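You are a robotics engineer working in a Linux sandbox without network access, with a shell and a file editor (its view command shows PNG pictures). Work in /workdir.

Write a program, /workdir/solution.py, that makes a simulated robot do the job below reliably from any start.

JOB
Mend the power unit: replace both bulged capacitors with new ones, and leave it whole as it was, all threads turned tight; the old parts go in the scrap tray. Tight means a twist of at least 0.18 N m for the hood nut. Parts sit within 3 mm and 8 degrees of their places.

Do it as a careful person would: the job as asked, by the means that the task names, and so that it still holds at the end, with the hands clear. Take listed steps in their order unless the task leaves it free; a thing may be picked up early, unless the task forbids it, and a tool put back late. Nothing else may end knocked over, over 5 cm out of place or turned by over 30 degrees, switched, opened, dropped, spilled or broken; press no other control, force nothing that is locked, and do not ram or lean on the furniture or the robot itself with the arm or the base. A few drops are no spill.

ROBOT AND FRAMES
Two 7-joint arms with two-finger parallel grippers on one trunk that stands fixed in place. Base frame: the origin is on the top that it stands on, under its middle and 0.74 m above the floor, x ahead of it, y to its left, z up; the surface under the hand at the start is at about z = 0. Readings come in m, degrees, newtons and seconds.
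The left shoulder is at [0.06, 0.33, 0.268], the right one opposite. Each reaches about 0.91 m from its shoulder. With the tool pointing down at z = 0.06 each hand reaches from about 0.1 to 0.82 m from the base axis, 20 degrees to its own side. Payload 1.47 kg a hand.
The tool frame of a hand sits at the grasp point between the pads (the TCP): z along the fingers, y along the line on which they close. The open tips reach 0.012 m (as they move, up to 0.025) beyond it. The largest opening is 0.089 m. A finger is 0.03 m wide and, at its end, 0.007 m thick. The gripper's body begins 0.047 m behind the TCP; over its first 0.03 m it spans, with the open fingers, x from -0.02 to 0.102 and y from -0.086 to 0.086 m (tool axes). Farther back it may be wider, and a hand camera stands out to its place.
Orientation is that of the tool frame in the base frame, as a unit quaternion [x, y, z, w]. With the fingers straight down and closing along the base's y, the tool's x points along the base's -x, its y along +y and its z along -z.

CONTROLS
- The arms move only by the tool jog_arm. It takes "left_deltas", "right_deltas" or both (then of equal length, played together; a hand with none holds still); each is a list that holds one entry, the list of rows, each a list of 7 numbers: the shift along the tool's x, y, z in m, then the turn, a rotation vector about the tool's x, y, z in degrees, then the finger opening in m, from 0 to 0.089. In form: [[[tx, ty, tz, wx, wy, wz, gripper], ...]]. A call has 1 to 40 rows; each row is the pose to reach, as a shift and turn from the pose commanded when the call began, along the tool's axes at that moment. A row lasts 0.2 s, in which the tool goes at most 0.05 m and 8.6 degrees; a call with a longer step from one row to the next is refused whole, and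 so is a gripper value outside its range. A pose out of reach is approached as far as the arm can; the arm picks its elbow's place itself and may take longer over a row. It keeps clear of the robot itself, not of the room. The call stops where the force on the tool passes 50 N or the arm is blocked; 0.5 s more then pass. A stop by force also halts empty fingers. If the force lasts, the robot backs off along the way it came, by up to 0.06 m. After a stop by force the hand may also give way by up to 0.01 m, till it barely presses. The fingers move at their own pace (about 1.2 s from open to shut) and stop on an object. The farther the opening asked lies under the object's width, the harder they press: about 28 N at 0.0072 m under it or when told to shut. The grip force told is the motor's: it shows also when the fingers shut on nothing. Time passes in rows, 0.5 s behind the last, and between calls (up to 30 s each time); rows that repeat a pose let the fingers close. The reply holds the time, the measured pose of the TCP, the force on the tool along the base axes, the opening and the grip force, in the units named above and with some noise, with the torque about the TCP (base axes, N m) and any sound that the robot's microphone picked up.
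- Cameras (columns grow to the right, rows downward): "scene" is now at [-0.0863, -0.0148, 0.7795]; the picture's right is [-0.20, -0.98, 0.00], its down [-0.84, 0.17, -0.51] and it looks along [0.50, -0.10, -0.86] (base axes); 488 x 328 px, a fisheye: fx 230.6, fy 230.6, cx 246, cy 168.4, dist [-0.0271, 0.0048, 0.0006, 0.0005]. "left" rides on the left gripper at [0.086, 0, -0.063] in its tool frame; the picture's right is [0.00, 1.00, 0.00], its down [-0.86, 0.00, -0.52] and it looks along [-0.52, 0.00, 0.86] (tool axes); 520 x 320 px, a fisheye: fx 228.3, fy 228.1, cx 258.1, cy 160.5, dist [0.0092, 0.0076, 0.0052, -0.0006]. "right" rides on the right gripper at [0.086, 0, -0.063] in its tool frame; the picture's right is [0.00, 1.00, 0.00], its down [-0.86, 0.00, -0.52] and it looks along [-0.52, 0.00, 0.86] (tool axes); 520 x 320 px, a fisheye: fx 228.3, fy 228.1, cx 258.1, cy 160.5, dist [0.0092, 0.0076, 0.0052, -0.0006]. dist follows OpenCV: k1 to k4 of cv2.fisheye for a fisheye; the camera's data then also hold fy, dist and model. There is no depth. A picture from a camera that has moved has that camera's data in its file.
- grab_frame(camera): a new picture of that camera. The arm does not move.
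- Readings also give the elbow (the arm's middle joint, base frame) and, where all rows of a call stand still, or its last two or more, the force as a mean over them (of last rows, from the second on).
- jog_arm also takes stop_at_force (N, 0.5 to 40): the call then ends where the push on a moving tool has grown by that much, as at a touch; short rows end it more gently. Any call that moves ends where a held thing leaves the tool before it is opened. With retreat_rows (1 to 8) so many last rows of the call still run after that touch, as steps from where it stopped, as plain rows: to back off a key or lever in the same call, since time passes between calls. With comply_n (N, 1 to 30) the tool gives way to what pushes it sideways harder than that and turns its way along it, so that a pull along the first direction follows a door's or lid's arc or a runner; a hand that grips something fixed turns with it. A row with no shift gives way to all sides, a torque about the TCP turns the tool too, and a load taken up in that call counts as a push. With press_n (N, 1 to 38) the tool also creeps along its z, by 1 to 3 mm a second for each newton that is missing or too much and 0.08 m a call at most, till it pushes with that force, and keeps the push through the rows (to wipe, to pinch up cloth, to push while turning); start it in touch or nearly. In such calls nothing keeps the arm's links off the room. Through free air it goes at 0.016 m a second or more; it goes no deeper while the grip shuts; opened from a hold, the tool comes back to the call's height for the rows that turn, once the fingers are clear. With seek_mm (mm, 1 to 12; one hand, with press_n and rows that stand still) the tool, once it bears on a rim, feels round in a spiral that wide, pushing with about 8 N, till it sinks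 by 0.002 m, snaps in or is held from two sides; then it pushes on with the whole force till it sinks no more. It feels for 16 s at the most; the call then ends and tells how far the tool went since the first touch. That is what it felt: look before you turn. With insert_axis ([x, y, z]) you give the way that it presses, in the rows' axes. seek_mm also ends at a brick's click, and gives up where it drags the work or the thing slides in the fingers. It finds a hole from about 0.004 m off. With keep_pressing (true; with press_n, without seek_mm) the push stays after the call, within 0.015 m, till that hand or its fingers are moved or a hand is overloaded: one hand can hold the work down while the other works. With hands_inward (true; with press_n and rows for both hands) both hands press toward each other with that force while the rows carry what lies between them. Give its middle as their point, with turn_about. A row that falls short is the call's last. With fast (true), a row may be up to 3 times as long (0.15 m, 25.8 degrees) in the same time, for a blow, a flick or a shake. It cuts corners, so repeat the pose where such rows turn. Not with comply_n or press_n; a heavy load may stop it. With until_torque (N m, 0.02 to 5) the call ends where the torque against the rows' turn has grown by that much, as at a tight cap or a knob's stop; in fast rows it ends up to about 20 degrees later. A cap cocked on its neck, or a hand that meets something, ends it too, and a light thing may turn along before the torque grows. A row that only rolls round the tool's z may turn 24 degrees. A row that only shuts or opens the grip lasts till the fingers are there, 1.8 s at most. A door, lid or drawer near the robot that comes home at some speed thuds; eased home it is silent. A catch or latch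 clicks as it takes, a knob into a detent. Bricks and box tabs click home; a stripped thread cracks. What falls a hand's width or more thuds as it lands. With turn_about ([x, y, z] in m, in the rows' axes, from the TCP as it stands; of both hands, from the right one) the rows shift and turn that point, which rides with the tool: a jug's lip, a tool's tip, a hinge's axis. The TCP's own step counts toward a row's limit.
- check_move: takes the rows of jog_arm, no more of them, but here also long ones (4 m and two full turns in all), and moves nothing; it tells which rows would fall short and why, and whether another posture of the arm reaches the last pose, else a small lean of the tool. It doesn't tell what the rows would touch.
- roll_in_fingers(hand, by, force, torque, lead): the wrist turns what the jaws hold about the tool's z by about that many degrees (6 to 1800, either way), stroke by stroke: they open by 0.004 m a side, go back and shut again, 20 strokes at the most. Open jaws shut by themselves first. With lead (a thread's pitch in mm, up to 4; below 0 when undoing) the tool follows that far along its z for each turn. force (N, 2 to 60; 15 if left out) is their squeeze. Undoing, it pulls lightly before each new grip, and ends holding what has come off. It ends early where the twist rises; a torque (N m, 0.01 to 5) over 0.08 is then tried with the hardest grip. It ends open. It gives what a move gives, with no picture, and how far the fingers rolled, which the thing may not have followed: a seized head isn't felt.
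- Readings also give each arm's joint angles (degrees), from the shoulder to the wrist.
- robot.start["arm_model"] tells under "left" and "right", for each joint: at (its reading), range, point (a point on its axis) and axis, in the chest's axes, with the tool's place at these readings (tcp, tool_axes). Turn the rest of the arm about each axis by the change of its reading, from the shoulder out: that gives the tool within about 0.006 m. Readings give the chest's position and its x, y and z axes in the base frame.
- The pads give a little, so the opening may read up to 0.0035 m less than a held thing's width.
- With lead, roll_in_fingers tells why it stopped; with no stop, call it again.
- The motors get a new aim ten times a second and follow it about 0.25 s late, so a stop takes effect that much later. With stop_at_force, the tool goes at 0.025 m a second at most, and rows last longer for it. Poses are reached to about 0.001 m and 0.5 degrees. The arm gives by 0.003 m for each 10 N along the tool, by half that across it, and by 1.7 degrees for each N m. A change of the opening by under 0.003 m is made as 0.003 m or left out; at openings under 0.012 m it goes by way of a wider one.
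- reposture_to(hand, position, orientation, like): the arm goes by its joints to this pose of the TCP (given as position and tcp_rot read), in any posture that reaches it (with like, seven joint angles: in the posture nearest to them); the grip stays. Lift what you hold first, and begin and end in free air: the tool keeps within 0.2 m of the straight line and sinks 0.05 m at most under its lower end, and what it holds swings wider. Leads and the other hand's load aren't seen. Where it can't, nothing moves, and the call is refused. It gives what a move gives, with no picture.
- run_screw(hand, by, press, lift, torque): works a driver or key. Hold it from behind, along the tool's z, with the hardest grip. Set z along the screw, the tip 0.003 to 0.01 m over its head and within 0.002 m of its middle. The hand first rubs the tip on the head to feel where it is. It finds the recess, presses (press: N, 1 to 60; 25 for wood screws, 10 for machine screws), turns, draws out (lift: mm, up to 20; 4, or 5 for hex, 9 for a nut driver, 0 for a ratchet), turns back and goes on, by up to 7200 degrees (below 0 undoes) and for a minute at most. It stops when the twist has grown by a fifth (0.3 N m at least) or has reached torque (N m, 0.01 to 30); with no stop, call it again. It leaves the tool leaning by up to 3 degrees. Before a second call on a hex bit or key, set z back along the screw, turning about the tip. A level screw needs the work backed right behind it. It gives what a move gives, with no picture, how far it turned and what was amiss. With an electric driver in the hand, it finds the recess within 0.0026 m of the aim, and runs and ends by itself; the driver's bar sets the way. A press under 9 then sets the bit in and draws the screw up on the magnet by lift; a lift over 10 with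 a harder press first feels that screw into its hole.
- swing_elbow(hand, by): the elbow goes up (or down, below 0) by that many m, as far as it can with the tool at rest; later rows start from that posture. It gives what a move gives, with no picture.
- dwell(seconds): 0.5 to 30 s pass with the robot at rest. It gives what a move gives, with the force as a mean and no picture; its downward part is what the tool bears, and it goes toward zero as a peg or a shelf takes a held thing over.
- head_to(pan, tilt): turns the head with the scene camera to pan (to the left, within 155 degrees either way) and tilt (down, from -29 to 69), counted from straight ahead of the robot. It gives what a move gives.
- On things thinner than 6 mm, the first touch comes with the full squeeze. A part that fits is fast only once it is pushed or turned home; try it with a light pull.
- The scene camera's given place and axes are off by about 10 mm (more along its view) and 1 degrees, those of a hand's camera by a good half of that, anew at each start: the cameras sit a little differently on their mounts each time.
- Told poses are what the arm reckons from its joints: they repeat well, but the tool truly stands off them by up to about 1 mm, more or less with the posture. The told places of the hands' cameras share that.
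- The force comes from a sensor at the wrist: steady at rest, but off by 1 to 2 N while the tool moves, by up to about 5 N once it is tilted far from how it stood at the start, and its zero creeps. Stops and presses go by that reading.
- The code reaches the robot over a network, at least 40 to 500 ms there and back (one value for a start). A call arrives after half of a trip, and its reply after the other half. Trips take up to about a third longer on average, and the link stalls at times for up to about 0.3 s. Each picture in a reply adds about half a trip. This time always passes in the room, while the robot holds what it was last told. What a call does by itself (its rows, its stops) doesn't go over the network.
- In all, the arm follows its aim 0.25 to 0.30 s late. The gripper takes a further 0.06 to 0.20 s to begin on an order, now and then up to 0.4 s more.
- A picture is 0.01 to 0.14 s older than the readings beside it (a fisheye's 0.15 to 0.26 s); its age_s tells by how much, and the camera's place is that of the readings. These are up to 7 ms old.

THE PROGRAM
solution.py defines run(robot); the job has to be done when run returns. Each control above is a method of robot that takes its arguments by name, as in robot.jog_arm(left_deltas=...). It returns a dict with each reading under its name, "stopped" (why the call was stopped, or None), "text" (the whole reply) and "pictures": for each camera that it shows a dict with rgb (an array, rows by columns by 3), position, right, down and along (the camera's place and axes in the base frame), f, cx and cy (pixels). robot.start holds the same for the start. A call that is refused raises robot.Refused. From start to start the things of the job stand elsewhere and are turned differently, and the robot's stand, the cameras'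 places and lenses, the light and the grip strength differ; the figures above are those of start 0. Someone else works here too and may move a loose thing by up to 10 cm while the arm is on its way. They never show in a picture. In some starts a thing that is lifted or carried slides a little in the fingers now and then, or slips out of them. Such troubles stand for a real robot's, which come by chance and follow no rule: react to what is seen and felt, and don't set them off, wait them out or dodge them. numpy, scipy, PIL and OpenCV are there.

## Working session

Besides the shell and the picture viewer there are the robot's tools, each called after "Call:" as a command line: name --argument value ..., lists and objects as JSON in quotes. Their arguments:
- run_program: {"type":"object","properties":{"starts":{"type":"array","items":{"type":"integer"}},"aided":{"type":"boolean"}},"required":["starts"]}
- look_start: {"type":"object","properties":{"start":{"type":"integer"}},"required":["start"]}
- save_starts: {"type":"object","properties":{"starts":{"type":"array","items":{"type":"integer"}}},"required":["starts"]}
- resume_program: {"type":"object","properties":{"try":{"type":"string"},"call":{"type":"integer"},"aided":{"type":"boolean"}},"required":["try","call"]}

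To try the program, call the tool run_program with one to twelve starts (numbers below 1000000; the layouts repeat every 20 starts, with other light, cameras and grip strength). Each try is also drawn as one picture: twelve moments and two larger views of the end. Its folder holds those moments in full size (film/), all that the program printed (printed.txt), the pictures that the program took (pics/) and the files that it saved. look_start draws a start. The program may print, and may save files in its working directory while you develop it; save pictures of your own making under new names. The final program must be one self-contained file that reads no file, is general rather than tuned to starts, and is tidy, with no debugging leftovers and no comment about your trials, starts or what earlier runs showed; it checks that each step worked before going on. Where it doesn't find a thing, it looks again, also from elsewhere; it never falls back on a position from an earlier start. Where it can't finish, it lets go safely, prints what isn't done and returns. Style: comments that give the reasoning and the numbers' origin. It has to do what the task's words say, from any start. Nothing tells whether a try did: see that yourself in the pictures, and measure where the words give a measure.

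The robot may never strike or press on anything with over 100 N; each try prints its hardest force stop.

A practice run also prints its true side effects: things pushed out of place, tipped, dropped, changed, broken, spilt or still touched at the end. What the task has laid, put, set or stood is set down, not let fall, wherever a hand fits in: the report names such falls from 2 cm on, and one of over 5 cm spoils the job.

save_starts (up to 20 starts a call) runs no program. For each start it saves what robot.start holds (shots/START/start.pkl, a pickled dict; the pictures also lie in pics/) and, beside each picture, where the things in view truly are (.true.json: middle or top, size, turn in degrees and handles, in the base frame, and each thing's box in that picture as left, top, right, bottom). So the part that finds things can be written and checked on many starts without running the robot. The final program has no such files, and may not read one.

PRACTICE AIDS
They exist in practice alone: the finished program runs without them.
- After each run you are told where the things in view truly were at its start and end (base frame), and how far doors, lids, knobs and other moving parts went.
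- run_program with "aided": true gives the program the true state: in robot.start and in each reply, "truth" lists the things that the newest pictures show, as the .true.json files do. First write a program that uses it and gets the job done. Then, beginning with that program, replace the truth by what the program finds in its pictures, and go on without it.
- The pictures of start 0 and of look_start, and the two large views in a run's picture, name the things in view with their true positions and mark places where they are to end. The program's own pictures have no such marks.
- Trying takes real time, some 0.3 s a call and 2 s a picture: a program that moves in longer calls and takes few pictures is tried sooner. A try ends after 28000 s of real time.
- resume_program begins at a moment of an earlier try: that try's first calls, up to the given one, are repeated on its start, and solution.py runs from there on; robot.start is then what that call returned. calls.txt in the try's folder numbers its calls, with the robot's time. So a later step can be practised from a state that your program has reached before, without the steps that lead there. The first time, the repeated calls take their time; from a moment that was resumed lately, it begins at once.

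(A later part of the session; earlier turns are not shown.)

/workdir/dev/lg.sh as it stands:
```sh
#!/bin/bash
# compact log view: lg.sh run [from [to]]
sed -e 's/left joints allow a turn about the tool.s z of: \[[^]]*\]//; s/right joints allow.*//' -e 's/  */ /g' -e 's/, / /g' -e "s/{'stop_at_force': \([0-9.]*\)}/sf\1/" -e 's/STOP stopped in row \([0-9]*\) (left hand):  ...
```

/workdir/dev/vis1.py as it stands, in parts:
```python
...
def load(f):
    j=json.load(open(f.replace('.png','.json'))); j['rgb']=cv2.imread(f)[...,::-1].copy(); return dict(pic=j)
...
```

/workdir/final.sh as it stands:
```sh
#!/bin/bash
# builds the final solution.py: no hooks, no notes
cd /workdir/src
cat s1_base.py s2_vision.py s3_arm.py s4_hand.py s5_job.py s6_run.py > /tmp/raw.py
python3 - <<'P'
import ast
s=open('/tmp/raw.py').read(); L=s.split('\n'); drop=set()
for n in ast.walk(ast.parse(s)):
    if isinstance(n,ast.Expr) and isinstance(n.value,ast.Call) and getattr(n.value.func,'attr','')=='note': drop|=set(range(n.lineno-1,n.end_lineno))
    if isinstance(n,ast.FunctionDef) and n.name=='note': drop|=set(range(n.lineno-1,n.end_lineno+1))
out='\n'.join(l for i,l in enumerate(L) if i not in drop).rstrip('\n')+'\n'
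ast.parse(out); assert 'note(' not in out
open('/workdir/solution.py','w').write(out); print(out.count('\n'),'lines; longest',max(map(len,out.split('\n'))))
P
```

```bash
cd /workdir; for s in 103 106 121 127 134; do echo "#### $s"; grep -E '^(== [A-Z]|take|\* (gripped|stood|rim|collar|laid))|heard' runs/045_start$s/log.txt | cut -c1-200; done; python3 - <<'P'
import pickle,numpy as np
V=pickle.load(open('/workdir/runs/045_start127/views.pkl','rb'))
last=None
for v in V:
    c=[(t['name'],np.round(t.get('middle',t.get('middle_m',[0,0,0])),3).tolist()) for t in (v['truth'] or []) if 'capacitor' in t['name']]
    if v is V[0]: print((v['truth'] or [{}])[0])
    if c and c!=last: print(v['n'],c); last=c
P
```

```text
#### 103
* laid left nut 0.0016
* gripped [-0.03  0.   14.5 ] False 0.0281
* stood 90.00 0.0051 0
* gripped [ 0.11  0.   14.  ] False 0.0133
== PLACE 0 202.6 side 0 d 33 off 60 w 0.0133 yaw 289 
* gripped [-0.25  0.   14.5 ] True 0.0129
* laid left nut -7.723e-07
== GOT 286.6
* gripped [ 0.12  0.   14.34] False 0.0133
== PLACE 1 319.0 side 0 d 36 off 40 w 0.0133 yaw 271 upright
* gripped [-0.44  0.   14.1 ] True 0.0129
* stood 90.00 0.0051 0
* gripped [ 0.06  0.   14.6 ] False 0.0255
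* stood 90.00 0.0049 0
* gripped [ 0.3  0.  14.9] False 0.0258
* collar 3.70
* stood 90.00 0.0048 0
* gripped [-0.19  0.   15.  ] False 0.0258
* stood 90.00 0.0046 0
* gripped [ 0.25  0.   14.8 ] False 0.0258
* collar 0.38
== UPRIGHT 521.4
* gripped [ 0.09  0.   14.4 ] False 0.0258
* collar 0.38
== BACK 579.0
#### 106
* laid left nut -0.0004
* gripped [-0.01  0.   14.4 ] False 0.026
* stood 90.00 0.0046 0
* gripped [ 0.14  0.   14.8 ] False 0.0127
== PLACE 0 198.0 side 0 d 22 off 60 w 0.0127 yaw 260 
* gripped [-7.78  0.   14.3 ] True 0.0127
* laid left nut 4.09e-07
== GOT 269.6
* gripped [-0.43  0.   14.3 ] False 0.0127
== PLACE 1 298.6 side 0 d 38 off 40 w 0.0127 yaw 92 upright
* gripped [-0.02  0.   14.8 ] True 0.0127
* stood 90.00 0.0055 0
* gripped [ 0.12  0.   14.5 ] False 0.0256
* stood 90.00 0.0052 0
* gripped [-0.11  0.   14.  ] False 0.026
* collar 0.56
== UPRIGHT 417.2
* gripped [ 0.21  0.   14.1 ] False 0.026
* collar 0.56
== BACK 466.8
#### 121
* laid left nut -0.0002
== SETUP the left nut is no longer where it was seen
== GOT 148.0
* gripped [ 0.07  0.   14.1 ] False 0.0281
* stood 90.00 0.0051 0
* gripped [-0.55  0.   14.5 ] False 0.013
== PLACE 1 211.0 side 1 d 34 off 90 w 0.013 yaw 26 upright
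* gripped [ 0.58  0.   14.69] True 0.013
* stood 90.00 0.0051 0
* gripped [-0.67  0.   14.7 ] False 0.0256
* stood 90.00 0.0054 0
* gripped [ 0.03  0.   14.5 ] False 0.0256
* collar 0.55
== UPRIGHT 326.9
* gripped [ 0.21  0.   13.7 ] False 0.0256
* collar 0.58
== BACK 379.0
#### 127
* laid left nut 0.0005
* gripped [ 0.   0.  14.3] False 0.0281
* stood 90.00 0.0052 0
* gripped [ 0.3  0.  14.5] False 0.0132
== PLACE 0 183.5 side 1 d 19 off 60 w 0.0132 yaw 4 
* gripped [-7.6   0.   14.08] True 0.0129
* laid left nut 0.001518
== GOT 256.1
* gripped [-0.03  0.   15.1 ] False 0.0132
== PLACE 1 284.5 side 2 d 36 off 40 w 0.0132 yaw 96 upright
* gripped [ 7.89  0.   14.58] True 0.0129
* stood 90.00 0.0056 0
* gripped [ 0.1  0.  14.5] False 0.0261
* stood 90.00 0.0055 0
* gripped [ 0.16  0.   14.  ] False 0.0261
* collar 3.10
* stood 90.00 0.0058 0
* gripped [ 8.62  0.   13.99] False 0.0257
* stood 90.00 0.0052 0
* gripped [ 0.42  0.   14.3 ] False 0.0261
* collar 0.51
== UPRIGHT 458.2
* gripped [ 0.08  0.   14.6 ] False 0.0261
* collar 0.57
== BACK 505.4
#### 134
* laid left nut -0.0004
* gripped [ 0.35  0.   14.5 ] False 0.026
* stood 90.00 0.005 0
* gripped [ 8.06  0.   14.77] False 0.0132
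== PLACE 0 211.4 side 0 d 29 off 40 w 0.0127 yaw 60 
* gripped [ 8.16  0.   14.72] False 0.0265
* laid left nut 0.0001849
== GOT 287.6
* gripped [-0.57  0.   14.6 ] False 0.0127
== PLACE 1 309.0 side 0 d 39 off 90 w 0.0127 yaw 275 upright
* gripped [-0.6  0.  14.7] True 0.0127
* stood 90.00 0.0047 0
* gripped [ 0.24  0.   14.7 ] False 0.026
* stood 90.00 0.0043 0
* gripped [ 0.4  0.  14.5] False 0.026
* collar 3.51
  [201] t=455.2 l10  p=[369.  384.3 126.2] yaw=89.9 lean=17.9 F=[0.2, 0.7, -1.0] Tz=-0.02 w=0.0 q=[   7  -19  -27  153   11   50 -116] STOP stopped in row 3 (left hand): the held thing left the tool; 
take upright: the part slipped out of the fingers
* gripped [-0.18  0.   14.1 ] False 0.026
* collar 3.23
* stood 90.00 0.0039 0
* gripped [ 8.43  0.   13.9 ] False 0.0256
* stood 90.00 0.0039 0
* gripped [-0.3  0.  14.7] False 0.026
* collar 0.63
== UPRIGHT 560.1
* gripped [-0.16  0.   14.4 ] False 0.026
* collar 0.67
== BACK 619.6
{'name': 'vented hood', 'centre': [0.399, 0.1, 0.062], 'size': [0.228, 0.126, 0.071], 'yaw': -90.0, 'tilt': 0, 'foot_top_z': [0.026, 0.097]}
3 [('capacitor', [0, 0, 0]), ('capacitor', [0, 0, 0])]
```

```bash
cd /workdir; python3 - <<'P'
import pickle,numpy as np
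V=pickle.load(open('/workdir/runs/045_start127/views.pkl','rb'))
last=None
for v in V:
    c=[(np.round(t['centre'],3).tolist()) for t in (v['truth'] or []) if 'capacitor' in t['name']]
    if c and c!=last: print(v['n'],c); last=c
P
grep -n 'PLACE 1' runs/045_start127/log.txt; W=170 dev/lg.sh 045_start127 60 165 | cut -c1-170 | head -120
```

```text
3 [[0.271, -0.136, 0.02], [0.321, -0.181, 0.04]]
5 [[0.271, -0.136, 0.02], [0.321, -0.182, 0.041]]
37 [[0.272, -0.136, 0.02], [0.325, -0.215, 0.02]]
162:== PLACE 1 284.5 side 2 d 36 off 40 w 0.0132 yaw 96 upright
 [60] t=147.3 l6 p=[370.3 336.2 220.2] yaw=89.7 F=[-0.2 0.3 -0.7] Tz=0.0 w=0.0281 
 [62] check every row is in reach
 [63] t=149.3 l5 p=[369.4 335.7 134.9] yaw=89.8 F=[-0.2 0.3 -0.3] Tz=-0.01 w=0.0281 
 [64] t=152.0 l10 p=[369.3 336.5 99.7] yaw=90.0 lean=71.8 F=[-0.3 -0.4 -0.4] Tz=0.02 w=0.0281 
 [65] t=155.1 l12 sf8 p=[369.7 336.5 41.7] yaw=90.0 lean=71.8 F=[-0.2 -0.9 -0.3] Tz=-0.01 w=0.0281 
 [66] t=156.1 l2 p=[369.5 336.2 41.9] yaw=90.0 lean=71.8 F=[-0.2 -0.9 -0.4] Tz=0.0 w=0.0281 
 [67] t=157.2 l2 p=[368.9 334.6 41.7] yaw=90.0 lean=71.8 F=[-0.3 -0.9 -0.2] Tz=0.01 w=0.0281 
 [68] t=159.0 l8 sf3.5 p=[369.3 334.5 35.2] yaw=89.9 lean=71.7 F=[-1.7 0.3 5.5] Tz=0.11 w=0.0281 TOUCH r6
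* stood 90.00 0.0052 0
 [69] t=160.7 l1 p=[369.3 334.4 35.2] yaw=89.9 lean=71.6 F=[-0.1 -0.6 0.2] Tz=-0.03 w=0.036 
 [70] t=161.7 l2 p=[369.3 335.1 65.6] yaw=89.9 lean=71.6 F=[-0.1 -0.8 0.0] Tz=-0.03 w=0.036 
 [71] t=164.6 l11 p=[369.8 334.9 135.5] yaw=-269.8 F=[-0.1 0.0 -0.1] Tz=-0.01 w=0.036 
 [72] t=165.9 l3 p=[369.2 356.5 134.9] yaw=89.7 F=[-0.1 -0.1 0.2] Tz=-0.01 w=0.036 
* locate left nut 0.86 [365.35 311.51 21. ] -0.09149 [-0. -1. 0.]
 [74] t=168.6 l9 p=[365.2 311.4 134.8] yaw=-210.1 lean=-0.4 F=[-0.1 0.3 -0.1] Tz=0.01 w=0.0399 
 [75] t=171.7 l12 sf8 p=[365.5 311. 75.3] yaw=-210.3 lean=-0.4 F=[-0.5 -0.1 0.1] Tz=0.0 w=0.0399 
* pick left nut 0.81 [365.71 311.59 21. ] -0.09149 [-0. -1. -0.] 149.91 (0 0)
 [77] t=173.5 l4 sf8 p=[365.4 311. 60.6] yaw=-210.3 lean=-0.4 F=[0.0 0.0 0.1] Tz=0.0 w=0.0399 
 [78] t=174.6 l2 p=[365.5 311. 60.9] yaw=-210.3 lean=-0.3 F=[0.0 0.0 0.1] Tz=0.0 w=0.0399 
 [79] t=175.7 l2 p=[365.5 311. 60.8] yaw=-210.3 lean=-0.3 F=[0.0 0.0 0.1] Tz=0.0 w=0.0399 
 [80] t=177.3 l5 sf7 p=[365.7 311.7 35.5] yaw=-210.3 lean=-0.4 F=[-0.2 -0.1 0.0] Tz=-0.01 w=0.0399 
 [81] t=178.8 l1 p=[365.6 311.8 35.5] yaw=-210.3 lean=-0.4 F=[-0.2 0.0 0.3] Tz=-0.01 w=0.0132 
* gripped [ 0.3 0. 14.5] False 0.0132
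 [82] t=183.5 l20 {'stop_at_force': np.float64(10.3)} p=[366. 311.3 135.2] yaw=-210.3 lean=-0.4 F=[-0.2 0.1 -0.6] Tz=-0.01 w=0.0132 
== PLACE 0 183.5 side 1 d 19 off 60 w 0.0132 yaw 4 
 [83] t=188.0 l19 p=[309.8 77.7 134.6] yaw=3.7 F=[-0.2 0.2 -0.5] Tz=-0.01 w=0.0132 
 [84] t=192.2 l18 sf8 p=[309.9 78.2 49.4] yaw=3.7 F=[-0.3 -0.1 -0.4] Tz=0.0 w=0.0129 
 [85] t=194.7 l11 sf3.5 p=[310. 78.2 35.3] yaw=3.8 F=[-0.2 0.2 0.4] Tz=-0.01 w=0.0129 TOUCH r9
 [86] t=196.0 l1 p=[310. 78.2 35.2] yaw=3.8 F=[-0.1 0.1 0.0] Tz=-0.01 w=0.0195 
 [87] t=197.4 l4 p=[310. 78.1 135.8] yaw=3.8 F=[-0.1 -0.2 -0.1] Tz=0.0 w=0.0195 
 [88] t=200.7 l13 p=[310.1 125.7 135. ] yaw=89.6 F=[0.1 -0.3 -0.1] Tz=-0.01 w=0.0195 
 [90] t=206.5 l24 p=[349.7 39.3 134.4] yaw=-86.3 F=[-0.3 -0.1 0.0] Tz=-0.01 w=0.0195 
 [92] t=208.2 l4 p=[280.6 35.1 134.8] yaw=-86.3 F=[0.0 -0.2 0.2] Tz=-0.02 w=0.0195 
* two views
* locate left nut 0.88 [312.42 81.85 21. ] 3.78 [-0.07 1. -0. ]
 [94] t=213.9 l24 p=[345.7 422. 220.2] yaw=89.5 F=[-0.1 -0.3 0.1] Tz=0.0 w=0.0195 
 [96] t=216.6 l9 p=[312.7 129.3 134.8] yaw=89.6 F=[-0.3 0.0 0.1] Tz=-0.01 w=0.0195 
 [98] t=218.3 l3 p=[274.4 129. 134.6] yaw=-266.1 F=[-0.4 0.3 0.0] Tz=-0.01 w=0.0195 
 [100] t=220.0 l4 p=[344.6 133.5 135.4] yaw=-266.1 F=[0.0 -0.1 0.1] Tz=-0.01 w=0.0195 
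* two views
* locate left nut 0.83 [313.07 73.19 22. ] 109.76 [ 0.07 -0.98 -0.17]
 [102] t=228.3 l13 p=[305.3 72.5 135.1] yaw=-0.2 F=[0.2 0.0 0.3] Tz=-0.01 w=0.0396 
 [103] t=231.4 l12 sf8 p=[305.4 73.5 76.2] yaw=-0.2 F=[-0.1 0.1 0.1] Tz=0.0 w=0.0396 
* pick left nut 0.76 [312.47 73.88 22. ] 94.35 [ 0.07 -0.98 -0.17] -0.40 (0.008 0)
 [105] t=233.2 l4 sf8 p=[304.2 74.4 61.3] yaw=-0.2 F=[-0.2 -0.1 0.1] Tz=-0.01 w=0.0396 
 [106] t=234.3 l2 p=[304.4 74.4 61.5] yaw=-0.2 F=[-0.4 -0.1 0.1] Tz=-0.01 w=0.0396 
 [107] t=236.0 l5 sf7 p=[304.8 74.2 36. ] yaw=-0.2 F=[0.0 0.0 0.2] Tz=-0.01 w=0.0396 
 [108] t=237.4 l1 p=[304.9 74.2 36.1] yaw=-0.2 F=[0.0 0.2 0.1] Tz=-0.01 w=0.0129 
* gripped [-7.6 0. 14.08] True 0.0129
 [109] t=242.7 l23 {'stop_at_force': np.float64(10.1)} p=[304.8 73.2 151.1] yaw=-0.2 F=[-0.4 0.0 -0.5] Tz=-0.02 w=0.0129 
 [110] t=246.0 l13 p=[345.3 390. 161.7] yaw=89.6 lean=-0.3 F=[-0.1 -0.2 -0.3] Tz=-0.01 w=0.0129 
 [111] t=251.2 l23 sf8 p=[344.9 389.4 49.7] yaw=89.6 F=[-0.2 -0.1 -0.5] Tz=-0.01 w=0.0129 
 [112] t=253.5 l13 sf3.5 p=[344.8 389.5 36.6] yaw=89.6 lean=-0.3 F=[-0.5 0.1 0.6] Tz=-0.01 w=0.0129 TOUCH r8
* laid left nut 0.001518
 [113] t=254.8 l1 p=[344.8 389.5 36.5] yaw=89.6 lean=-0.3 F=[-0.2 -0.4 0.1] Tz=-0.02 w=0.0396 
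 [114] t=256.1 l3 p=[345. 389.1 86.5] yaw=89.6 lean=-0.3 F=[-0.4 -0.1 -0.1] Tz=-0.01 w=0.0396 
== GOT 256.1
 [115] t=258.0 l6 p=[344.8 444.3 134.6] yaw=89.6 F=[-0.4 -0.1 -0.2] Tz=-0.01 w=0.0396 
 [117] t=261.5 l13 p=[303.3 363.2 134.6] yaw=-180.3 F=[-0.2 -0.3 -0.2] Tz=-0.01 w=0.0396 
 [119] t=263.1 l4 p=[303.6 433.5 135.1] yaw=-180.3 F=[-0.2 -0.2 -0.3] Tz=-0.02 w=0.0396 
* two views
* locate left nut 0.85 [350.86 396.93 21. ] 89.60 [ 1. -0.01 -0. ]
 [121] t=269.7 l6 p=[351.7 396.7 134.6] yaw=-140.6 F=[-0.3 -0.5 -0.1] Tz=-0.01 w=0.0396 
 [122] t=272.8 l12 sf8 p=[350.9 397. 75. ] yaw=-140.7 F=[-0.2 -0.3 -0.1] Tz=-0.01 w=0.0396 
* pick left nut 0.91 [350.83 397.16 21. ] -90.40 [ 1. -0.01 -0. ] 219.60 (0 0)
 [124] t=274.6 l4 sf8 p=[350.7 397.3 59.6] yaw=-140.7 F=[-0.3 -0.2 0.0] Tz=-0.01 w=0.0396 
 [125] t=275.6 l2 p=[350.7 397.4 59.7] yaw=-140.7 F=[-0.3 -0.3 -0.1] Tz=-0.01 w=0.0396 
 [126] t=276.7 l2 p=[351. 397.5 60.8] yaw=-140.7 F=[-0.1 -0.3 0.0] Tz=-0.01 w=0.0396 
 [127] t=278.4 l5 sf7 p=[350.9 397.1 35.8] yaw=-140.7 F=[-0.2 -0.2 0.0] Tz=-0.01 w=0.0396 
 [128] t=279.8 l1 p=[351. 397.1 36.1] yaw=-140.2 F=[0.1 -0.3 0.8] Tz=-0.01 w=0.0132 
* gripped [-0.03 0. 15.1 ] False 0.0132
 [129] t=284.5 l20 {'stop_at_force': np.float64(10.8)} p=[350.7 397.1 135.2] yaw=-140.2 F=[0.1 -0.2 -0.7] Tz=-0.02 w=0.0132 
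== PLACE 1 284.5 side 2 d 36 off 40 w 0.0132 yaw 96 upright
 [130] t=288.6 l17 p=[370. -58.1 134.6] yaw=-263.8 F=[0.0 -0.3 -0.7] Tz=0.0 w=0.0132 
 [131] t=292.7 l17 sf8 p=[370.3 -57.3 49.3] yaw=-263.8 F=[0.0 -0.1 -0.2] Tz=-0.01 w=0.0132 
 [132] t=295.2 l11 sf3.5 p=[370.2 -57.9 35.8] yaw=-263.8 F=[0.1 -0.3 0.6] Tz=-0.01 w=0.0132 TOUCH r9
 [133] t=296.3 l1 p=[370.1 -57.9 35.7] yaw=-263.8 F=[0.2 -0.3 0.3] Tz=-0.01 w=0.0195 
 [134] t=297.8 l4 p=[370.2 -57.9 135.4] yaw=-263.8 F=[-0.2 -0.2 -0.3] Tz=-0.02 w=0.0195 
 [135] t=299.2 l4 p=[370.9 -11.6 134.6] yaw=89.5 F=[-0.1 -0.3 0.1] Tz=-0.01 w=0.0195 
* locate left nut 0.90 [362.49 -53.84 21. ] -83.84 [-0.99 -0.11 0. ]
 [137] t=300.7 l2 p=[362.6 -45.9 134.5] yaw=89.5 F=[0.0 -0.2 0.1] Tz=-0.02 w=0.0396 
 [138] t=303.8 l12 sf8 p=[363.1 -46.3 75.5] yaw=89.5 F=[-0.3 -0.6 0.0] Tz=0.0 w=0.0396 
* pick left nut 0.88 [362.48 -53.75 21. ] -83.84 [-0.99 -0.11 0. ] 89.60 (-0.008 0)
 [140] t=305.6 l4 sf8 p=[362.5 -45.7 60.7] yaw=89.5 F=[0.0 -0.3 0.2] Tz=-0.01 w=0.0396 
 [141] t=306.7 l2 p=[362.5 -45.7 60.9] yaw=89.5 F=[0.0 -0.4 0.1] Tz=-0.01 w=0.0396 
 [142] t=308.4 l5 sf7 p=[362.5 -45.9 35.5] yaw=89.5 F=[0.1 -0.1 0.3] Tz=-0.01 w=0.0396 
 [143] t=310.0 l1 p=[362.5 -45.9 35.6] yaw=89.5 F=[0.1 0.2 0.6] Tz=-0.01 w=0.0129 
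* gripped [ 7.89 0. 14.58] True 0.0129
 [144] t=311.7 l5 p=[362.2 -45.6 135.4] yaw=89.5 F=[-0.1 -0.2 -0.4] Tz=-0.01 w=0.0129 
 [145] t=315.6 l16 p=[369.5 336.1 220.7] yaw=89.5 F=[-0.2 -0.3 -0.3] Tz=-0.01 w=0.0129 
 [147] check every row is in reach
 [148] t=317.6 l5 p=[369.5 326.8 135.1] yaw=-270.0 F=[-0.1 -0.5 -0.2] Tz=-0.02 w=0.0129 
 [149] t=320.3 l10 p=[369.7 326.4 100. ] yaw=90.0 lean=72.1 F=[-0.2 -1.4 -0.3] Tz=-0.01 w=0.0129 
 [150] t=323.4 l12 sf8 p=[369.6 327.2 42.1] yaw=-270.0 lean=72.0 F=[-0.1 -1.2 0.0] Tz=-0.03 w=0.0129 
 [151] t=324.4 l2 p=[369.5 327.1 42.3] yaw=-270.0 lean=72.0 F=[-0.2 -1.3 0.0] Tz=-0.01 w=0.0129 
 [152] t=326.2 l8 sf3.5 p=[369.1 327.2 35.6] yaw=-269.9 lean=71.9 F=[0.0 -1.2 0.1] Tz=-0.06 w=0.0129 TOUCH r5
* stood 90.00 0.0056 0
 [153] t=327.5 l1 p=[369.1 327.1 35.6] yaw=90.0 lean=71.9 F=[0.0 -1.1 0.3] Tz=-0.05 w=0.0356 
 [154] t=328.5 l2 p=[368.9 326.5 66.1] yaw=90.0 lean=71.9 F=[-0.2 -1.1 0.1] Tz=-0.02 w=0.0356 
 [155] t=331.4 l11 p=[369.9 326.9 135.3] yaw=-269.8 F=[0.0 -0.6 -0.1] Tz=-0.01 w=0.0356 
 [156] t=332.7 l3 p=[369.5 358.1 135.2] yaw=89.7 F=[0.0 -0.7 0.0] Tz=-0.01 w=0.0356 
* locate left nut 0.89 [360.62 313.57 21. ] 90.11 [-1. -0. 0.]
 [158] t=336.2 l12 p=[361.4 313.5 135.1] yaw=-179.8 lean=-0.5 F=[0.2 -0.3 0.0] Tz=-0.02 w=0.0396 
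 [159] t=339.2 l12 sf8 p=[360.7 313. 75.2] yaw=-179.9 lean=-0.5 F=[0.2 -0.1 -0.1] Tz=-0.01 w=0.0396 
* pick left nut 0.90 [360.48 313.38 21. ] 90.11 [-1. -0. 0.] 180.11 (0 0)
 [161] t=341.1 l4 sf8 p=[361. 313.4 60.3] yaw=-179.9 lean=-0.5 F=[0.3 -0.4 0.2] Tz=-0.01 w=0.0396 
 [162] t=342.1 l2 p=[361. 313.4 60.5] yaw=-179.9 lean=-0.3 F=[0.2 -0.5 0.1] Tz=-0.02 w=0.0396 
 [163] t=343.2 l2 p=[361. 313.4 60.5] yaw=-179.9 lean=-0.3 F=[0.1 -0.5 0.1] Tz=-0.01 w=0.0396 
 [164] t=344.9 l5 sf7 p=[360.5 313.4 35.5] yaw=-179.9 lean=-0.5 F=[0.5 -0.4 0.3] Tz=-0.01 w=0.0396 
 [165] t=346.3 l1 p=[360.4 313.3 35.5] yaw=-179.9 F=[0.0 -0.5 0.1] Tz=-0.02 w=0.0261 
* gripped [ 0.1 0. 14.5] False 0.0261
```

```bash
cd /workdir; ./final.sh; cp solution.py final_v4.py; diff final_v3.py final_v4.py; python3 -m pyflakes solution.py 2>&1 | head
```

```text
2277 lines; longest 120
1076c1076
<              opening=0.040, rest=(x, 0.296), room=(0.03, 0.03), asides=(0, 0.008, -0.008))
---
>              opening=0.040, rest=(x, 0.296), room=(0.03, 0.03), asides=(0, 0.008, -0.008, 0.012, -0.012))
1387,1388c1387,1390
<     def grip(self, name, pose, stance, width):
<         """Down from above with open fingers, and shut; the width tells whether the part is there."""
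---
>     def grip(self, name, pose, stance, width, least=None):
>         """Down from above with open fingers, and shut; the width tells whether the part is there.
> 
>         least: its width should the fingers turn it to its thin side."""
1393c1395
<         if not -0.004 < arm.width - width < 0.003:
---
>         if not (least or width) - 0.004 < arm.width < width + 0.003:
1395c1397
<         arm.holding, self.load, self.haven = width, name, None
---
>         arm.holding, self.load, self.haven = least or width, name, None
1415c1417
<         """Across a long part or a sloping nut; round a flat nut, any way."""
---
>         """Across a long part; round a nut any way, but first across its disc if that slopes."""
1418a1421
>         yaws = [arm.easy_yaw(pose.p, self.side_yaw(pose.p) + more) for more in (0, 90, -90, 180, 45, -45)]
1420c1423
<             return [arm.easy_yaw(pose.p, self.side_yaw(pose.p) + more) for more in (0, 90, -90, 180, 45, -45)]
---
>             return yaws
1422c1425,1426
<         return [arm.easy_yaw(pose.p, yaw, 360 if abs(wrap(yaw - arm.middle_yaw(pose.p))) < WRIST_RANGE else 180)]
---
>         period = 360 if abs(wrap(yaw - arm.middle_yaw(pose.p))) < WRIST_RANGE else 180
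>         return [arm.easy_yaw(pose.p, yaw, period), *yaws]
1434,1435c1438,1443
<         ways = [(yaw, aside, beside)
<                 for beside in (0, 0.0045, -0.0045) for aside in part.asides for yaw in self.grip_yaws(part, pose)]
---
>         def makeshift(yaw):
>             """For a sloping nut, and only where its first yaw has under a millimetre of room."""
>             return slope(pose) >= 12 and yaw != yaws[0]
> 
>         yaws = self.grip_yaws(part, pose)
>         ways = [(yaw, aside, beside) for beside in (0, 0.0045, -0.0045) for aside in part.asides for yaw in yaws]
1439c1447,1448
<             ways.sort(key=lambda way: -room_for(grasp(pose, *way), part.opening, blocks, 0.005))
---
>             ways.sort(key=lambda way: 0.004 * makeshift(way[0])
>                       - room_for(grasp(pose, *way), part.opening, blocks, 0.005))
1452c1461,1463
<         self.grip(part.name, match.pose, stance, part.width)
---
>         self.grip(part.name, match.pose, stance, part.width, DISC_H if makeshift(yaw) else None)
>         if self.arm.width < part.width - 0.008:                         # the nut has turned its faces to the pads
>             self.held = Pose(self.held.p, turn('x', -np.copysign(90, self.held.R[1, 2])))
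1625c1636,1637
<         At a lean of 72 degrees and 22 mm up, the fingertips and the motor just clear the mat."""
---
>         At a lean of 72 degrees and 22 mm up, the fingertips and the motor just clear the mat.
>         A nut held by its faces stays on its rim, but ends where there is room to grip it anew."""
python3.13: No module named pyflakes
```

Call:
run_program --starts '[234,235,236,237,238,239,242,243,244,245,246,261]'

```text
start 234: the program ran to its end; ended at 871 s after 394 calls; force stops 0; side effects: none; picture: runs/046_start234/film.png
truly, at the start (base frame, m): vented hood middle [0.399, 0.15, 0.062], turned -90.0 degrees; capacitor middle [0.249, -0.009, 0.02], turned 59.0 degrees; capacitor middle [0.319, -0.11, 0.041], turned -90.0 degrees; hood nut middle [0.399, 0.248, 0.083], turned -90.0 degrees; hood nut middle [0.399, 0.052, 0.083], turned -90.0 degrees; scrap top [0.434, -0.085, 0.012], turned -90.0 degrees; scrap tray middle [0.434, -0.085, 0.02], turned -90.0 degrees; power unit middle [0.399, 0.15, 0.05], turned -90.0 degrees; power job board middle [0.474, 0.15, 0.012], turned -90.0 degrees; power unit leaflet middle [0.635, 0.15, 0.141], turned -90.0 degrees
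truly, at the end (base frame, m): vented hood middle [0.399, 0.151, 0.062], turned -90.0 degrees; hood nut middle [0.399, 0.249, 0.083], turned -70.0 degrees; hood nut middle [0.399, 0.053, 0.083], turned 61.0 degrees; bulged capacitor middle [0.422, -0.11, 0.024], turned 86.0 degrees; bulged capacitor middle [0.427, -0.054, 0.024], turned 89.0 degrees; scrap top [0.434, -0.085, 0.012], turned -90.0 degrees; power unit middle [0.399, 0.151, 0.05], turned -90.0 degrees; power job board middle [0.474, 0.15, 0.012], turned -90.0 degrees; scrap tray middle [0.434, -0.085, 0.02], turned -90.0 degrees; power unit leaflet middle [0.635, 0.15, 0.141], turned -90.0 degrees; pocket torch middle [0.085, -0.535, 0.048], turned -86.0 degrees; screen cloth middle [0.293, -0.636, 0.02], its own corners [[0.177, -0.591, 0.001], [0.224, -0.71, 0.001], [0.358, -0.653, 0.001], [0.304, -0.535, 0.001]], 20% lying open; valve carton middle [0.015, -0.535, 0.038], turned -86.0 degrees; caddy leaflet middle [0.529, -0.5, 0.133], turned -90.0 degrees
Done: both capacitors are replaced, the old ones are in the tray and the nuts are tight.

start 235: the program ran to its end; ended at 949 s after 432 calls; force stops 0; side effects: none; picture: runs/046_start235/film.png
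truly, at the start (base frame, m): vented hood middle [0.399, 0.1, 0.062], turned -90.0 degrees; capacitor middle [0.282, -0.115, 0.02], turned 5.0 degrees; capacitor middle [0.357, -0.21, 0.02], turned -52.0 degrees; hood nut middle [0.399, 0.198, 0.083], turned -90.0 degrees; hood nut middle [0.399, 0.002, 0.083], turned -90.0 degrees; scrap top [0.434, -0.135, 0.012], turned -90.0 degrees; scrap tray middle [0.434, -0.135, 0.02], turned -90.0 degrees; power unit middle [0.399, 0.1, 0.05], turned -90.0 degrees; power unit leaflet middle [0.635, 0.1, 0.141], turned -90.0 degrees; power job board middle [0.474, 0.1, 0.012], turned -90.0 degrees; caddy leaflet middle [0.529, -0.55, 0.133], turned -90.0 degrees
truly, at the end (base frame, m): vented hood middle [0.4, 0.101, 0.062], turned -90.0 degrees; hood nut middle [0.4, 0.198, 0.083], turned 49.0 degrees; hood nut middle [0.399, 0.002, 0.083], turned 57.0 degrees; bulged capacitor middle [0.422, -0.161, 0.024], turned 89.0 degrees; bulged capacitor middle [0.438, -0.106, 0.024], turned 87.0 degrees; scrap top [0.434, -0.135, 0.012], turned -90.0 degrees; power unit middle [0.399, 0.1, 0.05], turned -90.0 degrees; power job board middle [0.474, 0.1, 0.012], turned -90.0 degrees; scrap tray middle [0.434, -0.135, 0.02], turned -90.0 degrees; power unit leaflet middle [0.635, 0.1, 0.141], turned -90.0 degrees; pocket torch middle [0.085, -0.585, 0.048], turned -86.0 degrees; screen cloth middle [0.293, -0.686, 0.02], its own corners [[0.177, -0.641, 0.001], [0.224, -0.76, 0.001], [0.358, -0.703, 0.001], [0.304, -0.585, 0.001]], 20% lying open; valve carton middle [0.015, -0.585, 0.038], turned -86.0 degrees; caddy leaflet middle [0.529, -0.55, 0.133], turned -90.0 degrees
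Done: both capacitors are replaced, the old ones are in the tray and the nuts are tight.

start 236: the program ran to its end; ended at 1107 s after 475 calls; force stops 0; side effects: none; picture: runs/046_start236/film.png
truly, at the start (base frame, m): vented hood middle [0.399, 0.2, 0.062], turned -90.0 degrees; capacitor middle [0.299, 0.067, 0.02], turned 95.0 degrees; capacitor middle [0.351, -0.129, 0.02], turned 142.0 degrees; hood nut middle [0.399, 0.298, 0.083], turned -90.0 degrees; hood nut middle [0.399, 0.102, 0.083], turned -90.0 degrees; scrap top [0.434, -0.035, 0.012], turned -90.0 degrees; scrap tray middle [0.434, -0.035, 0.02], turned -90.0 degrees; power unit middle [0.399, 0.2, 0.05], turned -90.0 degrees; power unit leaflet middle [0.635, 0.2, 0.141], turned -90.0 degrees; power job board middle [0.474, 0.2, 0.012], turned -90.0 degrees
truly, at the end (base frame, m): vented hood middle [0.399, 0.201, 0.062], turned -90.0 degrees; hood nut middle [0.398, 0.299, 0.083], turned -54.0 degrees; hood nut middle [0.398, 0.103, 0.083], turned 53.0 degrees; bulged capacitor middle [0.422, -0.066, 0.024], turned -90.0 degrees; bulged capacitor middle [0.433, -0.009, 0.024], turned -87.0 degrees; scrap top [0.434, -0.035, 0.012], turned -90.0 degrees; power unit middle [0.398, 0.201, 0.05], turned -90.0 degrees; power job board middle [0.474, 0.2, 0.012], turned -90.0 degrees; scrap tray middle [0.434, -0.035, 0.02], turned -90.0 degrees; power unit leaflet middle [0.635, 0.2, 0.141], turned -90.0 degrees; screen cloth middle [0.293, -0.586, 0.02], its own corners [[0.177, -0.541, 0.001], [0.224, -0.66, 0.001], [0.358, -0.603, 0.001], [0.304, -0.485, 0.001]], 20% lying open; pocket torch middle [0.085, -0.485, 0.048], turned -86.0 degrees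; valve carton middle [0.015, -0.485, 0.038], turned -86.0 degrees
install cap: the capacitor is no longer where it was seen
Done: both capacitors are replaced, the old ones are in the tray and the nuts are tight.

start 237: the program ran to its end; ended at 1113 s after 446 calls; force stops 0; side effects: none; picture: runs/046_start237/film.png
truly, at the start (base frame, m): vented hood middle [0.399, 0.05, 0.062], turned -90.0 degrees; capacitor middle [0.259, -0.091, 0.02], turned 6.0 degrees; capacitor middle [0.314, -0.277, 0.02], turned 139.0 degrees; hood nut middle [0.399, 0.148, 0.083], turned -90.0 degrees; hood nut middle [0.399, -0.048, 0.083], turned -90.0 degrees; scrap top [0.416, -0.238, 0.012], turned 81.0 degrees; power unit leaflet middle [0.635, 0.05, 0.141], turned -90.0 degrees; power unit middle [0.399, 0.05, 0.05], turned -90.0 degrees; power job board middle [0.474, 0.05, 0.012], turned -90.0 degrees; scrap tray middle [0.416, -0.238, 0.02], turned 81.0 degrees; caddy leaflet middle [0.529, -0.6, 0.133], turned -90.0 degrees
truly, at the end (base frame, m): vented hood middle [0.399, 0.051, 0.062], turned -90.0 degrees; hood nut middle [0.399, 0.148, 0.083], turned -25.0 degrees; hood nut middle [0.399, -0.048, 0.083], turned 58.0 degrees; bulged capacitor middle [0.399, -0.262, 0.024], turned 78.0 degrees; bulged capacitor middle [0.42, -0.208, 0.024], turned 78.0 degrees; scrap top [0.416, -0.238, 0.012], turned 81.0 degrees; power unit middle [0.399, 0.05, 0.05], turned -90.0 degrees; power job board middle [0.474, 0.05, 0.012], turned -90.0 degrees; power unit leaflet middle [0.635, 0.05, 0.141], turned -90.0 degrees; scrap tray middle [0.416, -0.238, 0.02], turned 81.0 degrees; pocket torch middle [0.085, -0.635, 0.048], turned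 -86.0 degrees; valve carton middle [0.015, -0.635, 0.038], turned -86.0 degrees; screen cloth middle [0.293, -0.736, 0.02], its own corners [[0.177, -0.691, 0.001], [0.224, -0.81, 0.001], [0.358, -0.753, 0.001], [0.304, -0.635, 0.001]], 20% lying open; caddy leaflet middle [0.529, -0.6, 0.133], turned -90.0 degrees
Done: both capacitors are replaced, the old ones are in the tray and the nuts are tight.

start 238: the program ran to its end; ended at 996 s after 417 calls; force stops 0; side effects: none; picture: runs/046_start238/film.png
truly, at the start (base frame, m): vented hood middle [0.349, 0.05, 0.062], turned -90.0 degrees; capacitor middle [0.202, -0.157, 0.02], turned 28.0 degrees; capacitor middle [0.264, -0.249, 0.025], turned -111.0 degrees; hood nut middle [0.349, 0.148, 0.083], turned -90.0 degrees; hood nut middle [0.349, -0.048, 0.083], turned -90.0 degrees; scrap top [0.384, -0.185, 0.012], turned -90.0 degrees; power unit leaflet middle [0.585, 0.05, 0.141], turned -90.0 degrees; power unit middle [0.349, 0.05, 0.05], turned -90.0 degrees; power job board middle [0.424, 0.05, 0.012], turned -90.0 degrees; scrap tray middle [0.384, -0.185, 0.02], turned -90.0 degrees
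truly, at the end (base frame, m): vented hood middle [0.348, 0.051, 0.062], turned -89.0 degrees; hood nut middle [0.346, 0.149, 0.083], turned 68.0 degrees; hood nut middle [0.348, -0.047, 0.083], turned -33.0 degrees; bulged capacitor middle [0.371, -0.216, 0.024], turned -90.0 degrees; bulged capacitor middle [0.377, -0.158, 0.024], turned -89.0 degrees; scrap top [0.384, -0.185, 0.012], turned -90.0 degrees; power unit middle [0.347, 0.051, 0.05], turned -89.0 degrees; power job board middle [0.424, 0.05, 0.012], turned -90.0 degrees; scrap tray middle [0.384, -0.185, 0.02], turned -90.0 degrees; power unit leaflet middle [0.584, 0.05, 0.141], turned -90.0 degrees; pocket torch middle [0.035, -0.635, 0.048], turned -86.0 degrees; screen cloth middle [0.243, -0.736, 0.02], its own corners [[0.127, -0.691, 0.001], [0.174, -0.81, 0.001], [0.308, -0.753, 0.001], [0.254, -0.635, 0.001]], 20% lying open; caddy leaflet middle [0.479, -0.6, 0.133], turned -90.0 degrees; valve carton middle [-0.035, -0.635, 0.038], turned -86.0 degrees
Done: both capacitors are replaced, the old ones are in the tray and the nuts are tight.

start 239: the program ran to its end; ended at 1040 s after 418 calls; force stops 0; side effects: none; picture: runs/046_start239/film.png
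truly, at the start (base frame, m): vented hood middle [0.399, 0.1, 0.062], turned -90.0 degrees; capacitor middle [0.319, -0.09, 0.041], turned -90.0 degrees; capacitor middle [0.316, -0.248, 0.02], turned -168.0 degrees; hood nut middle [0.399, 0.198, 0.083], turned -90.0 degrees; hood nut middle [0.399, 0.002, 0.083], turned -90.0 degrees; scrap top [0.412, -0.147, 0.012], turned 108.0 degrees; power unit middle [0.399, 0.1, 0.05], turned -90.0 degrees; scrap tray middle [0.412, -0.147, 0.02], turned 108.0 degrees; power job board middle [0.474, 0.1, 0.012], turned -90.0 degrees; power unit leaflet middle [0.635, 0.1, 0.141], turned -90.0 degrees; caddy leaflet middle [0.529, -0.55, 0.133], turned -90.0 degrees
truly, at the end (base frame, m): vented hood middle [0.399, 0.1, 0.062], turned -90.0 degrees; hood nut middle [0.399, 0.198, 0.083], turned 41.0 degrees; hood nut middle [0.399, 0.002, 0.083], turned 58.0 degrees; bulged capacitor middle [0.409, -0.176, 0.024], turned 108.0 degrees; bulged capacitor middle [0.405, -0.118, 0.024], turned 107.0 degrees; scrap top [0.412, -0.147, 0.012], turned 108.0 degrees; power unit middle [0.399, 0.1, 0.05], turned -90.0 degrees; power job board middle [0.474, 0.1, 0.012], turned -90.0 degrees; power unit leaflet middle [0.635, 0.1, 0.141], turned -90.0 degrees; scrap tray middle [0.412, -0.147, 0.02], turned 108.0 degrees; pocket torch middle [0.085, -0.585, 0.048], turned -86.0 degrees; screen cloth middle [0.293, -0.686, 0.02], its own corners [[0.177, -0.641, 0.001], [0.224, -0.76, 0.001], [0.358, -0.703, 0.001], [0.304, -0.585, 0.001]], 20% lying open; valve carton middle [0.015, -0.585, 0.038], turned -86.0 degrees; caddy leaflet middle [0.529, -0.55, 0.133], turned -90.0 degrees
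Done: both capacitors are replaced, the old ones are in the tray and the nuts are tight.

start 242: the program ran to its end; ended at 909 s after 470 calls; force stops 0; side effects: none; picture: runs/046_start242/film.png
truly, at the start (base frame, m): vented hood middle [0.399, 0.1, 0.062], turned -90.0 degrees; capacitor middle [0.244, -0.046, 0.02], turned 2.0 degrees; capacitor middle [0.373, -0.139, 0.02], turned -28.0 degrees; hood nut middle [0.399, 0.198, 0.083], turned -90.0 degrees; hood nut middle [0.399, 0.002, 0.083], turned -90.0 degrees; scrap top [0.325, -0.244, 0.012], turned -7.0 degrees; power unit middle [0.399, 0.1, 0.05], turned -90.0 degrees; scrap tray middle [0.325, -0.244, 0.02], turned -7.0 degrees; power job board middle [0.474, 0.1, 0.012], turned -90.0 degrees; power unit leaflet middle [0.635, 0.1, 0.141], turned -90.0 degrees; caddy leaflet middle [0.529, -0.55, 0.133], turned -90.0 degrees
truly, at the end (base frame, m): vented hood middle [0.399, 0.101, 0.062], turned -89.0 degrees; hood nut middle [0.398, 0.198, 0.083], turned 39.0 degrees; hood nut middle [0.399, 0.002, 0.083], turned 148.0 degrees; bulged capacitor middle [0.35, -0.234, 0.024], turned -179.0 degrees; bulged capacitor middle [0.294, -0.234, 0.024], turned 179.0 degrees; scrap top [0.325, -0.244, 0.012], turned -7.0 degrees; power unit middle [0.399, 0.1, 0.05], turned -90.0 degrees; power job board middle [0.474, 0.1, 0.012], turned -90.0 degrees; power unit leaflet middle [0.635, 0.1, 0.141], turned -90.0 degrees; pocket torch middle [0.085, -0.585, 0.048], turned -86.0 degrees; scrap tray middle [0.325, -0.244, 0.02], turned -7.0 degrees; screen cloth middle [0.293, -0.686, 0.02], its own corners [[0.177, -0.641, 0.001], [0.224, -0.76, 0.001], [0.358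, -0.703, 0.001], [0.304, -0.585, 0.001]], 20% lying open; valve carton middle [0.015, -0.585, 0.038], turned -86.0 degrees; caddy leaflet middle [0.529, -0.55, 0.133], turned -90.0 degrees
take off: the part slipped out of the fingers
install cap: the fingers closed on 0.000 m instead of 0.025 m
put back: the part slipped out of the fingers
Done: both capacitors are replaced, the old ones are in the tray and the nuts are tight.

start 243: the program ran to its end; ended at 983 s after 479 calls; force stops 0; side effects: none; picture: runs/046_start243/film.png
truly, at the start (base frame, m): vented hood middle [0.399, 0.1, 0.062], turned -90.0 degrees; capacitor middle [0.25, -0.004, 0.02], turned -162.0 degrees; capacitor middle [0.356, -0.242, 0.02], turned 90.0 degrees; hood nut middle [0.399, 0.198, 0.083], turned -90.0 degrees; hood nut middle [0.399, 0.002, 0.083], turned -90.0 degrees; scrap top [0.434, -0.135, 0.012], turned -90.0 degrees; power unit middle [0.399, 0.1, 0.05], turned -90.0 degrees; power unit leaflet middle [0.635, 0.1, 0.141], turned -90.0 degrees; power job board middle [0.474, 0.1, 0.012], turned -90.0 degrees; scrap tray middle [0.434, -0.135, 0.02], turned -90.0 degrees
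truly, at the end (base frame, m): vented hood middle [0.398, 0.102, 0.062], turned -90.0 degrees; hood nut middle [0.397, 0.199, 0.083], turned 40.0 degrees; hood nut middle [0.399, 0.003, 0.083], turned 92.0 degrees; bulged capacitor middle [0.423, -0.162, 0.024], turned 86.0 degrees; bulged capacitor middle [0.435, -0.107, 0.024], turned -89.0 degrees; scrap top [0.434, -0.135, 0.012], turned -90.0 degrees; power unit middle [0.398, 0.101, 0.05], turned -90.0 degrees; power job board middle [0.474, 0.1, 0.012], turned -90.0 degrees; scrap tray middle [0.434, -0.135, 0.02], turned -90.0 degrees; power unit leaflet middle [0.635, 0.1, 0.141], turned -90.0 degrees; pocket torch middle [0.085, -0.585, 0.048], turned -86.0 degrees; screen cloth middle [0.293, -0.686, 0.02], its own corners [[0.177, -0.641, 0.001], [0.224, -0.76, 0.001], [0.358, -0.703, 0.001], [0.305, -0.585, 0.001]], 20% lying open; valve carton middle [0.015, -0.585, 0.038], turned -86.0 degrees; caddy leaflet middle [0.529, -0.55, 0.133], turned -90.0 degrees
take off: the part slipped out of the fingers
install cap: the part slipped out of the fingers
Done: both capacitors are replaced, the old ones are in the tray and the nuts are tight.

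start 244: the program ran to its end; ended at 932 s after 424 calls; force stops 0; side effects: none; picture: runs/046_start244/film.png
truly, at the start (base frame, m): vented hood middle [0.399, 0.1, 0.062], turned -90.0 degrees; capacitor middle [0.251, -0.112, 0.02], turned 134.0 degrees; capacitor middle [0.355, -0.181, 0.021], turned 127.0 degrees; hood nut middle [0.399, 0.198, 0.083], turned -90.0 degrees; hood nut middle [0.399, 0.002, 0.083], turned -90.0 degrees; scrap top [0.434, -0.135, 0.012], turned -90.0 degrees; scrap tray middle [0.434, -0.135, 0.02], turned -90.0 degrees; power unit middle [0.399, 0.1, 0.05], turned -90.0 degrees; power job board middle [0.474, 0.1, 0.012], turned -90.0 degrees; power unit leaflet middle [0.635, 0.1, 0.141], turned -90.0 degrees
truly, at the end (base frame, m): vented hood middle [0.399, 0.101, 0.062], turned -90.0 degrees; hood nut middle [0.398, 0.199, 0.083], turned 42.0 degrees; hood nut middle [0.399, 0.003, 0.083], turned 60.0 degrees; bulged capacitor middle [0.422, -0.161, 0.024], turned 88.0 degrees; bulged capacitor middle [0.432, -0.106, 0.024], turned 88.0 degrees; scrap top [0.434, -0.135, 0.012], turned -90.0 degrees; power unit middle [0.399, 0.101, 0.05], turned -90.0 degrees; power job board middle [0.474, 0.1, 0.012], turned -90.0 degrees; scrap tray middle [0.434, -0.135, 0.02], turned -90.0 degrees; power unit leaflet middle [0.635, 0.1, 0.141], turned -90.0 degrees; pocket torch middle [0.085, -0.585, 0.048], turned -86.0 degrees; screen cloth middle [0.293, -0.686, 0.02], its own corners [[0.177, -0.641, 0.001], [0.224, -0.76, 0.001], [0.358, -0.703, 0.001], [0.304, -0.585, 0.001]], 20% lying open; valve carton middle [0.015, -0.585, 0.038], turned -86.0 degrees; caddy leaflet middle [0.529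, -0.55, 0.133], turned -90.0 degrees
Done: both capacitors are replaced, the old ones are in the tray and the nuts are tight.

start 245: the program ran to its end; ended at 930 s after 389 calls; force stops 0; side effects: none; picture: runs/046_start245/film.png
truly, at the start (base frame, m): vented hood middle [0.349, 0.15, 0.062], turned -90.0 degrees; capacitor middle [0.216, -0.093, 0.02], turned 45.0 degrees; capacitor middle [0.269, -0.11, 0.041], turned -90.0 degrees; hood nut middle [0.349, 0.248, 0.083], turned -90.0 degrees; hood nut middle [0.349, 0.052, 0.083], turned -90.0 degrees; scrap top [0.361, -0.146, 0.012], turned -178.0 degrees; scrap tray middle [0.361, -0.146, 0.02], turned -178.0 degrees; power unit leaflet middle [0.585, 0.15, 0.141], turned -90.0 degrees; power unit middle [0.349, 0.15, 0.05], turned -90.0 degrees; power job board middle [0.424, 0.15, 0.012], turned -90.0 degrees
truly, at the end (base frame, m): vented hood middle [0.349, 0.15, 0.062], turned -90.0 degrees; hood nut middle [0.348, 0.248, 0.083], turned 41.0 degrees; hood nut middle [0.349, 0.052, 0.083], turned 60.0 degrees; bulged capacitor middle [0.329, -0.137, 0.024], turned -175.0 degrees; bulged capacitor middle [0.386, -0.145, 0.024], turned -174.0 degrees; scrap top [0.361, -0.146, 0.012], turned -178.0 degrees; power unit middle [0.348, 0.15, 0.05], turned -90.0 degrees; power job board middle [0.424, 0.15, 0.012], turned -90.0 degrees; power unit leaflet middle [0.585, 0.15, 0.141], turned -90.0 degrees; scrap tray middle [0.361, -0.146, 0.02], turned -178.0 degrees; screen cloth middle [0.243, -0.636, 0.02], its own corners [[0.127, -0.591, 0.001], [0.174, -0.71, 0.001], [0.308, -0.653, 0.001], [0.254, -0.535, 0.001]], 20% lying open; pocket torch middle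 [0.035, -0.535, 0.048], turned -86.0 degrees; caddy leaflet middle [0.479, -0.5, 0.133], turned -90.0 degrees; valve carton middle [-0.035, -0.535, 0.038], turned -86.0 degrees
Done: both capacitors are replaced, the old ones are in the tray and the nuts are tight.

start 246: the program ran to its end; ended at 1128 s after 470 calls; force stops 0; side effects: none; picture: runs/046_start246/film.png
truly, at the start (base frame, m): vented hood middle [0.349, 0.2, 0.062], turned -90.0 degrees; capacitor middle [0.21, -0.038, 0.02], turned 162.0 degrees; capacitor middle [0.319, -0.051, 0.02], turned 22.0 degrees; hood nut middle [0.349, 0.298, 0.083], turned -90.0 degrees; hood nut middle [0.349, 0.102, 0.083], turned -90.0 degrees; scrap top [0.384, -0.035, 0.012], turned -90.0 degrees; power unit leaflet middle [0.585, 0.2, 0.141], turned -90.0 degrees; power unit middle [0.349, 0.2, 0.05], turned -90.0 degrees; power job board middle [0.424, 0.2, 0.012], turned -90.0 degrees; scrap tray middle [0.384, -0.035, 0.02], turned -90.0 degrees
truly, at the end (base frame, m): vented hood middle [0.349, 0.201, 0.062], turned -90.0 degrees; hood nut middle [0.348, 0.299, 0.083], turned -65.0 degrees; hood nut middle [0.349, 0.103, 0.083], turned 64.0 degrees; bulged capacitor middle [0.371, -0.066, 0.024], turned -90.0 degrees; bulged capacitor middle [0.38, -0.009, 0.024], turned -90.0 degrees; scrap top [0.384, -0.035, 0.012], turned -90.0 degrees; power unit middle [0.349, 0.201, 0.05], turned -90.0 degrees; power job board middle [0.424, 0.2, 0.012], turned -90.0 degrees; scrap tray middle [0.384, -0.035, 0.02], turned -90.0 degrees; power unit leaflet middle [0.585, 0.2, 0.141], turned -90.0 degrees; screen cloth middle [0.243, -0.586, 0.02], its own corners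 [[0.127, -0.541, 0.001], [0.174, -0.66, 0.001], [0.308, -0.603, 0.001], [0.255, -0.485, 0.001]], 20% lying open; pocket torch middle [0.035, -0.485, 0.048], turned -86.0 degrees; valve carton middle [-0.035, -0.485, 0.038], turned -86.0 degrees; caddy leaflet middle [0.479, -0.45, 0.133], turned -90.0 degrees
Done: both capacitors are replaced, the old ones are in the tray and the nuts are tight.

start 261: the program ran to its end; ended at 818 s after 391 calls; force stops 0; side effects: none; picture: runs/046_start261/film.png
truly, at the start (base frame, m): vented hood middle [0.399, 0.05, 0.062], turned -90.0 degrees; capacitor middle [0.269, -0.13, 0.02], turned -45.0 degrees; capacitor middle [0.319, -0.21, 0.041], turned -90.0 degrees; hood nut middle [0.399, 0.148, 0.083], turned -90.0 degrees; hood nut middle [0.399, -0.048, 0.083], turned -90.0 degrees; scrap top [0.397, -0.24, 0.012], turned -95.0 degrees; scrap tray middle [0.397, -0.24, 0.02], turned -95.0 degrees; power unit middle [0.399, 0.05, 0.05], turned -90.0 degrees; power job board middle [0.474, 0.05, 0.012], turned -90.0 degrees; power unit leaflet middle [0.635, 0.05, 0.141], turned -90.0 degrees; caddy leaflet middle [0.529, -0.6, 0.133], turned -90.0 degrees
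truly, at the end (base frame, m): vented hood middle [0.4, 0.051, 0.062], turned -90.0 degrees; hood nut middle [0.399, 0.148, 0.083], turned 51.0 degrees; hood nut middle [0.399, -0.048, 0.083], turned 61.0 degrees; bulged capacitor middle [0.383, -0.263, 0.024], turned 76.0 degrees; bulged capacitor middle [0.399, -0.215, 0.024], turned -91.0 degrees; scrap top [0.397, -0.24, 0.012], turned -95.0 degrees; power unit middle [0.399, 0.05, 0.05], turned -90.0 degrees; power job board middle [0.474, 0.05, 0.012], turned -90.0 degrees; power unit leaflet middle [0.635, 0.05, 0.141], turned -90.0 degrees; scrap tray middle [0.397, -0.24, 0.02], turned -95.0 degrees; pocket torch middle [0.085, -0.635, 0.048], turned -86.0 degrees; valve carton middle [0.015, -0.635, 0.038], turned -86.0 degrees; screen cloth middle [0.293, -0.736, 0.02], its own corners [[0.177, -0.691, 0.001], [0.224, -0.81, 0.001], [0.358, -0.753, 0.001], [0.304, -0.635, 0.001]], 20% lying open; caddy leaflet middle [0.529, -0.6, 0.133], turned -90.0 degrees
find unit: the views of the hood do not agree
Done: both capacitors are replaced, the old ones are in the tray and the nuts are tight.
```

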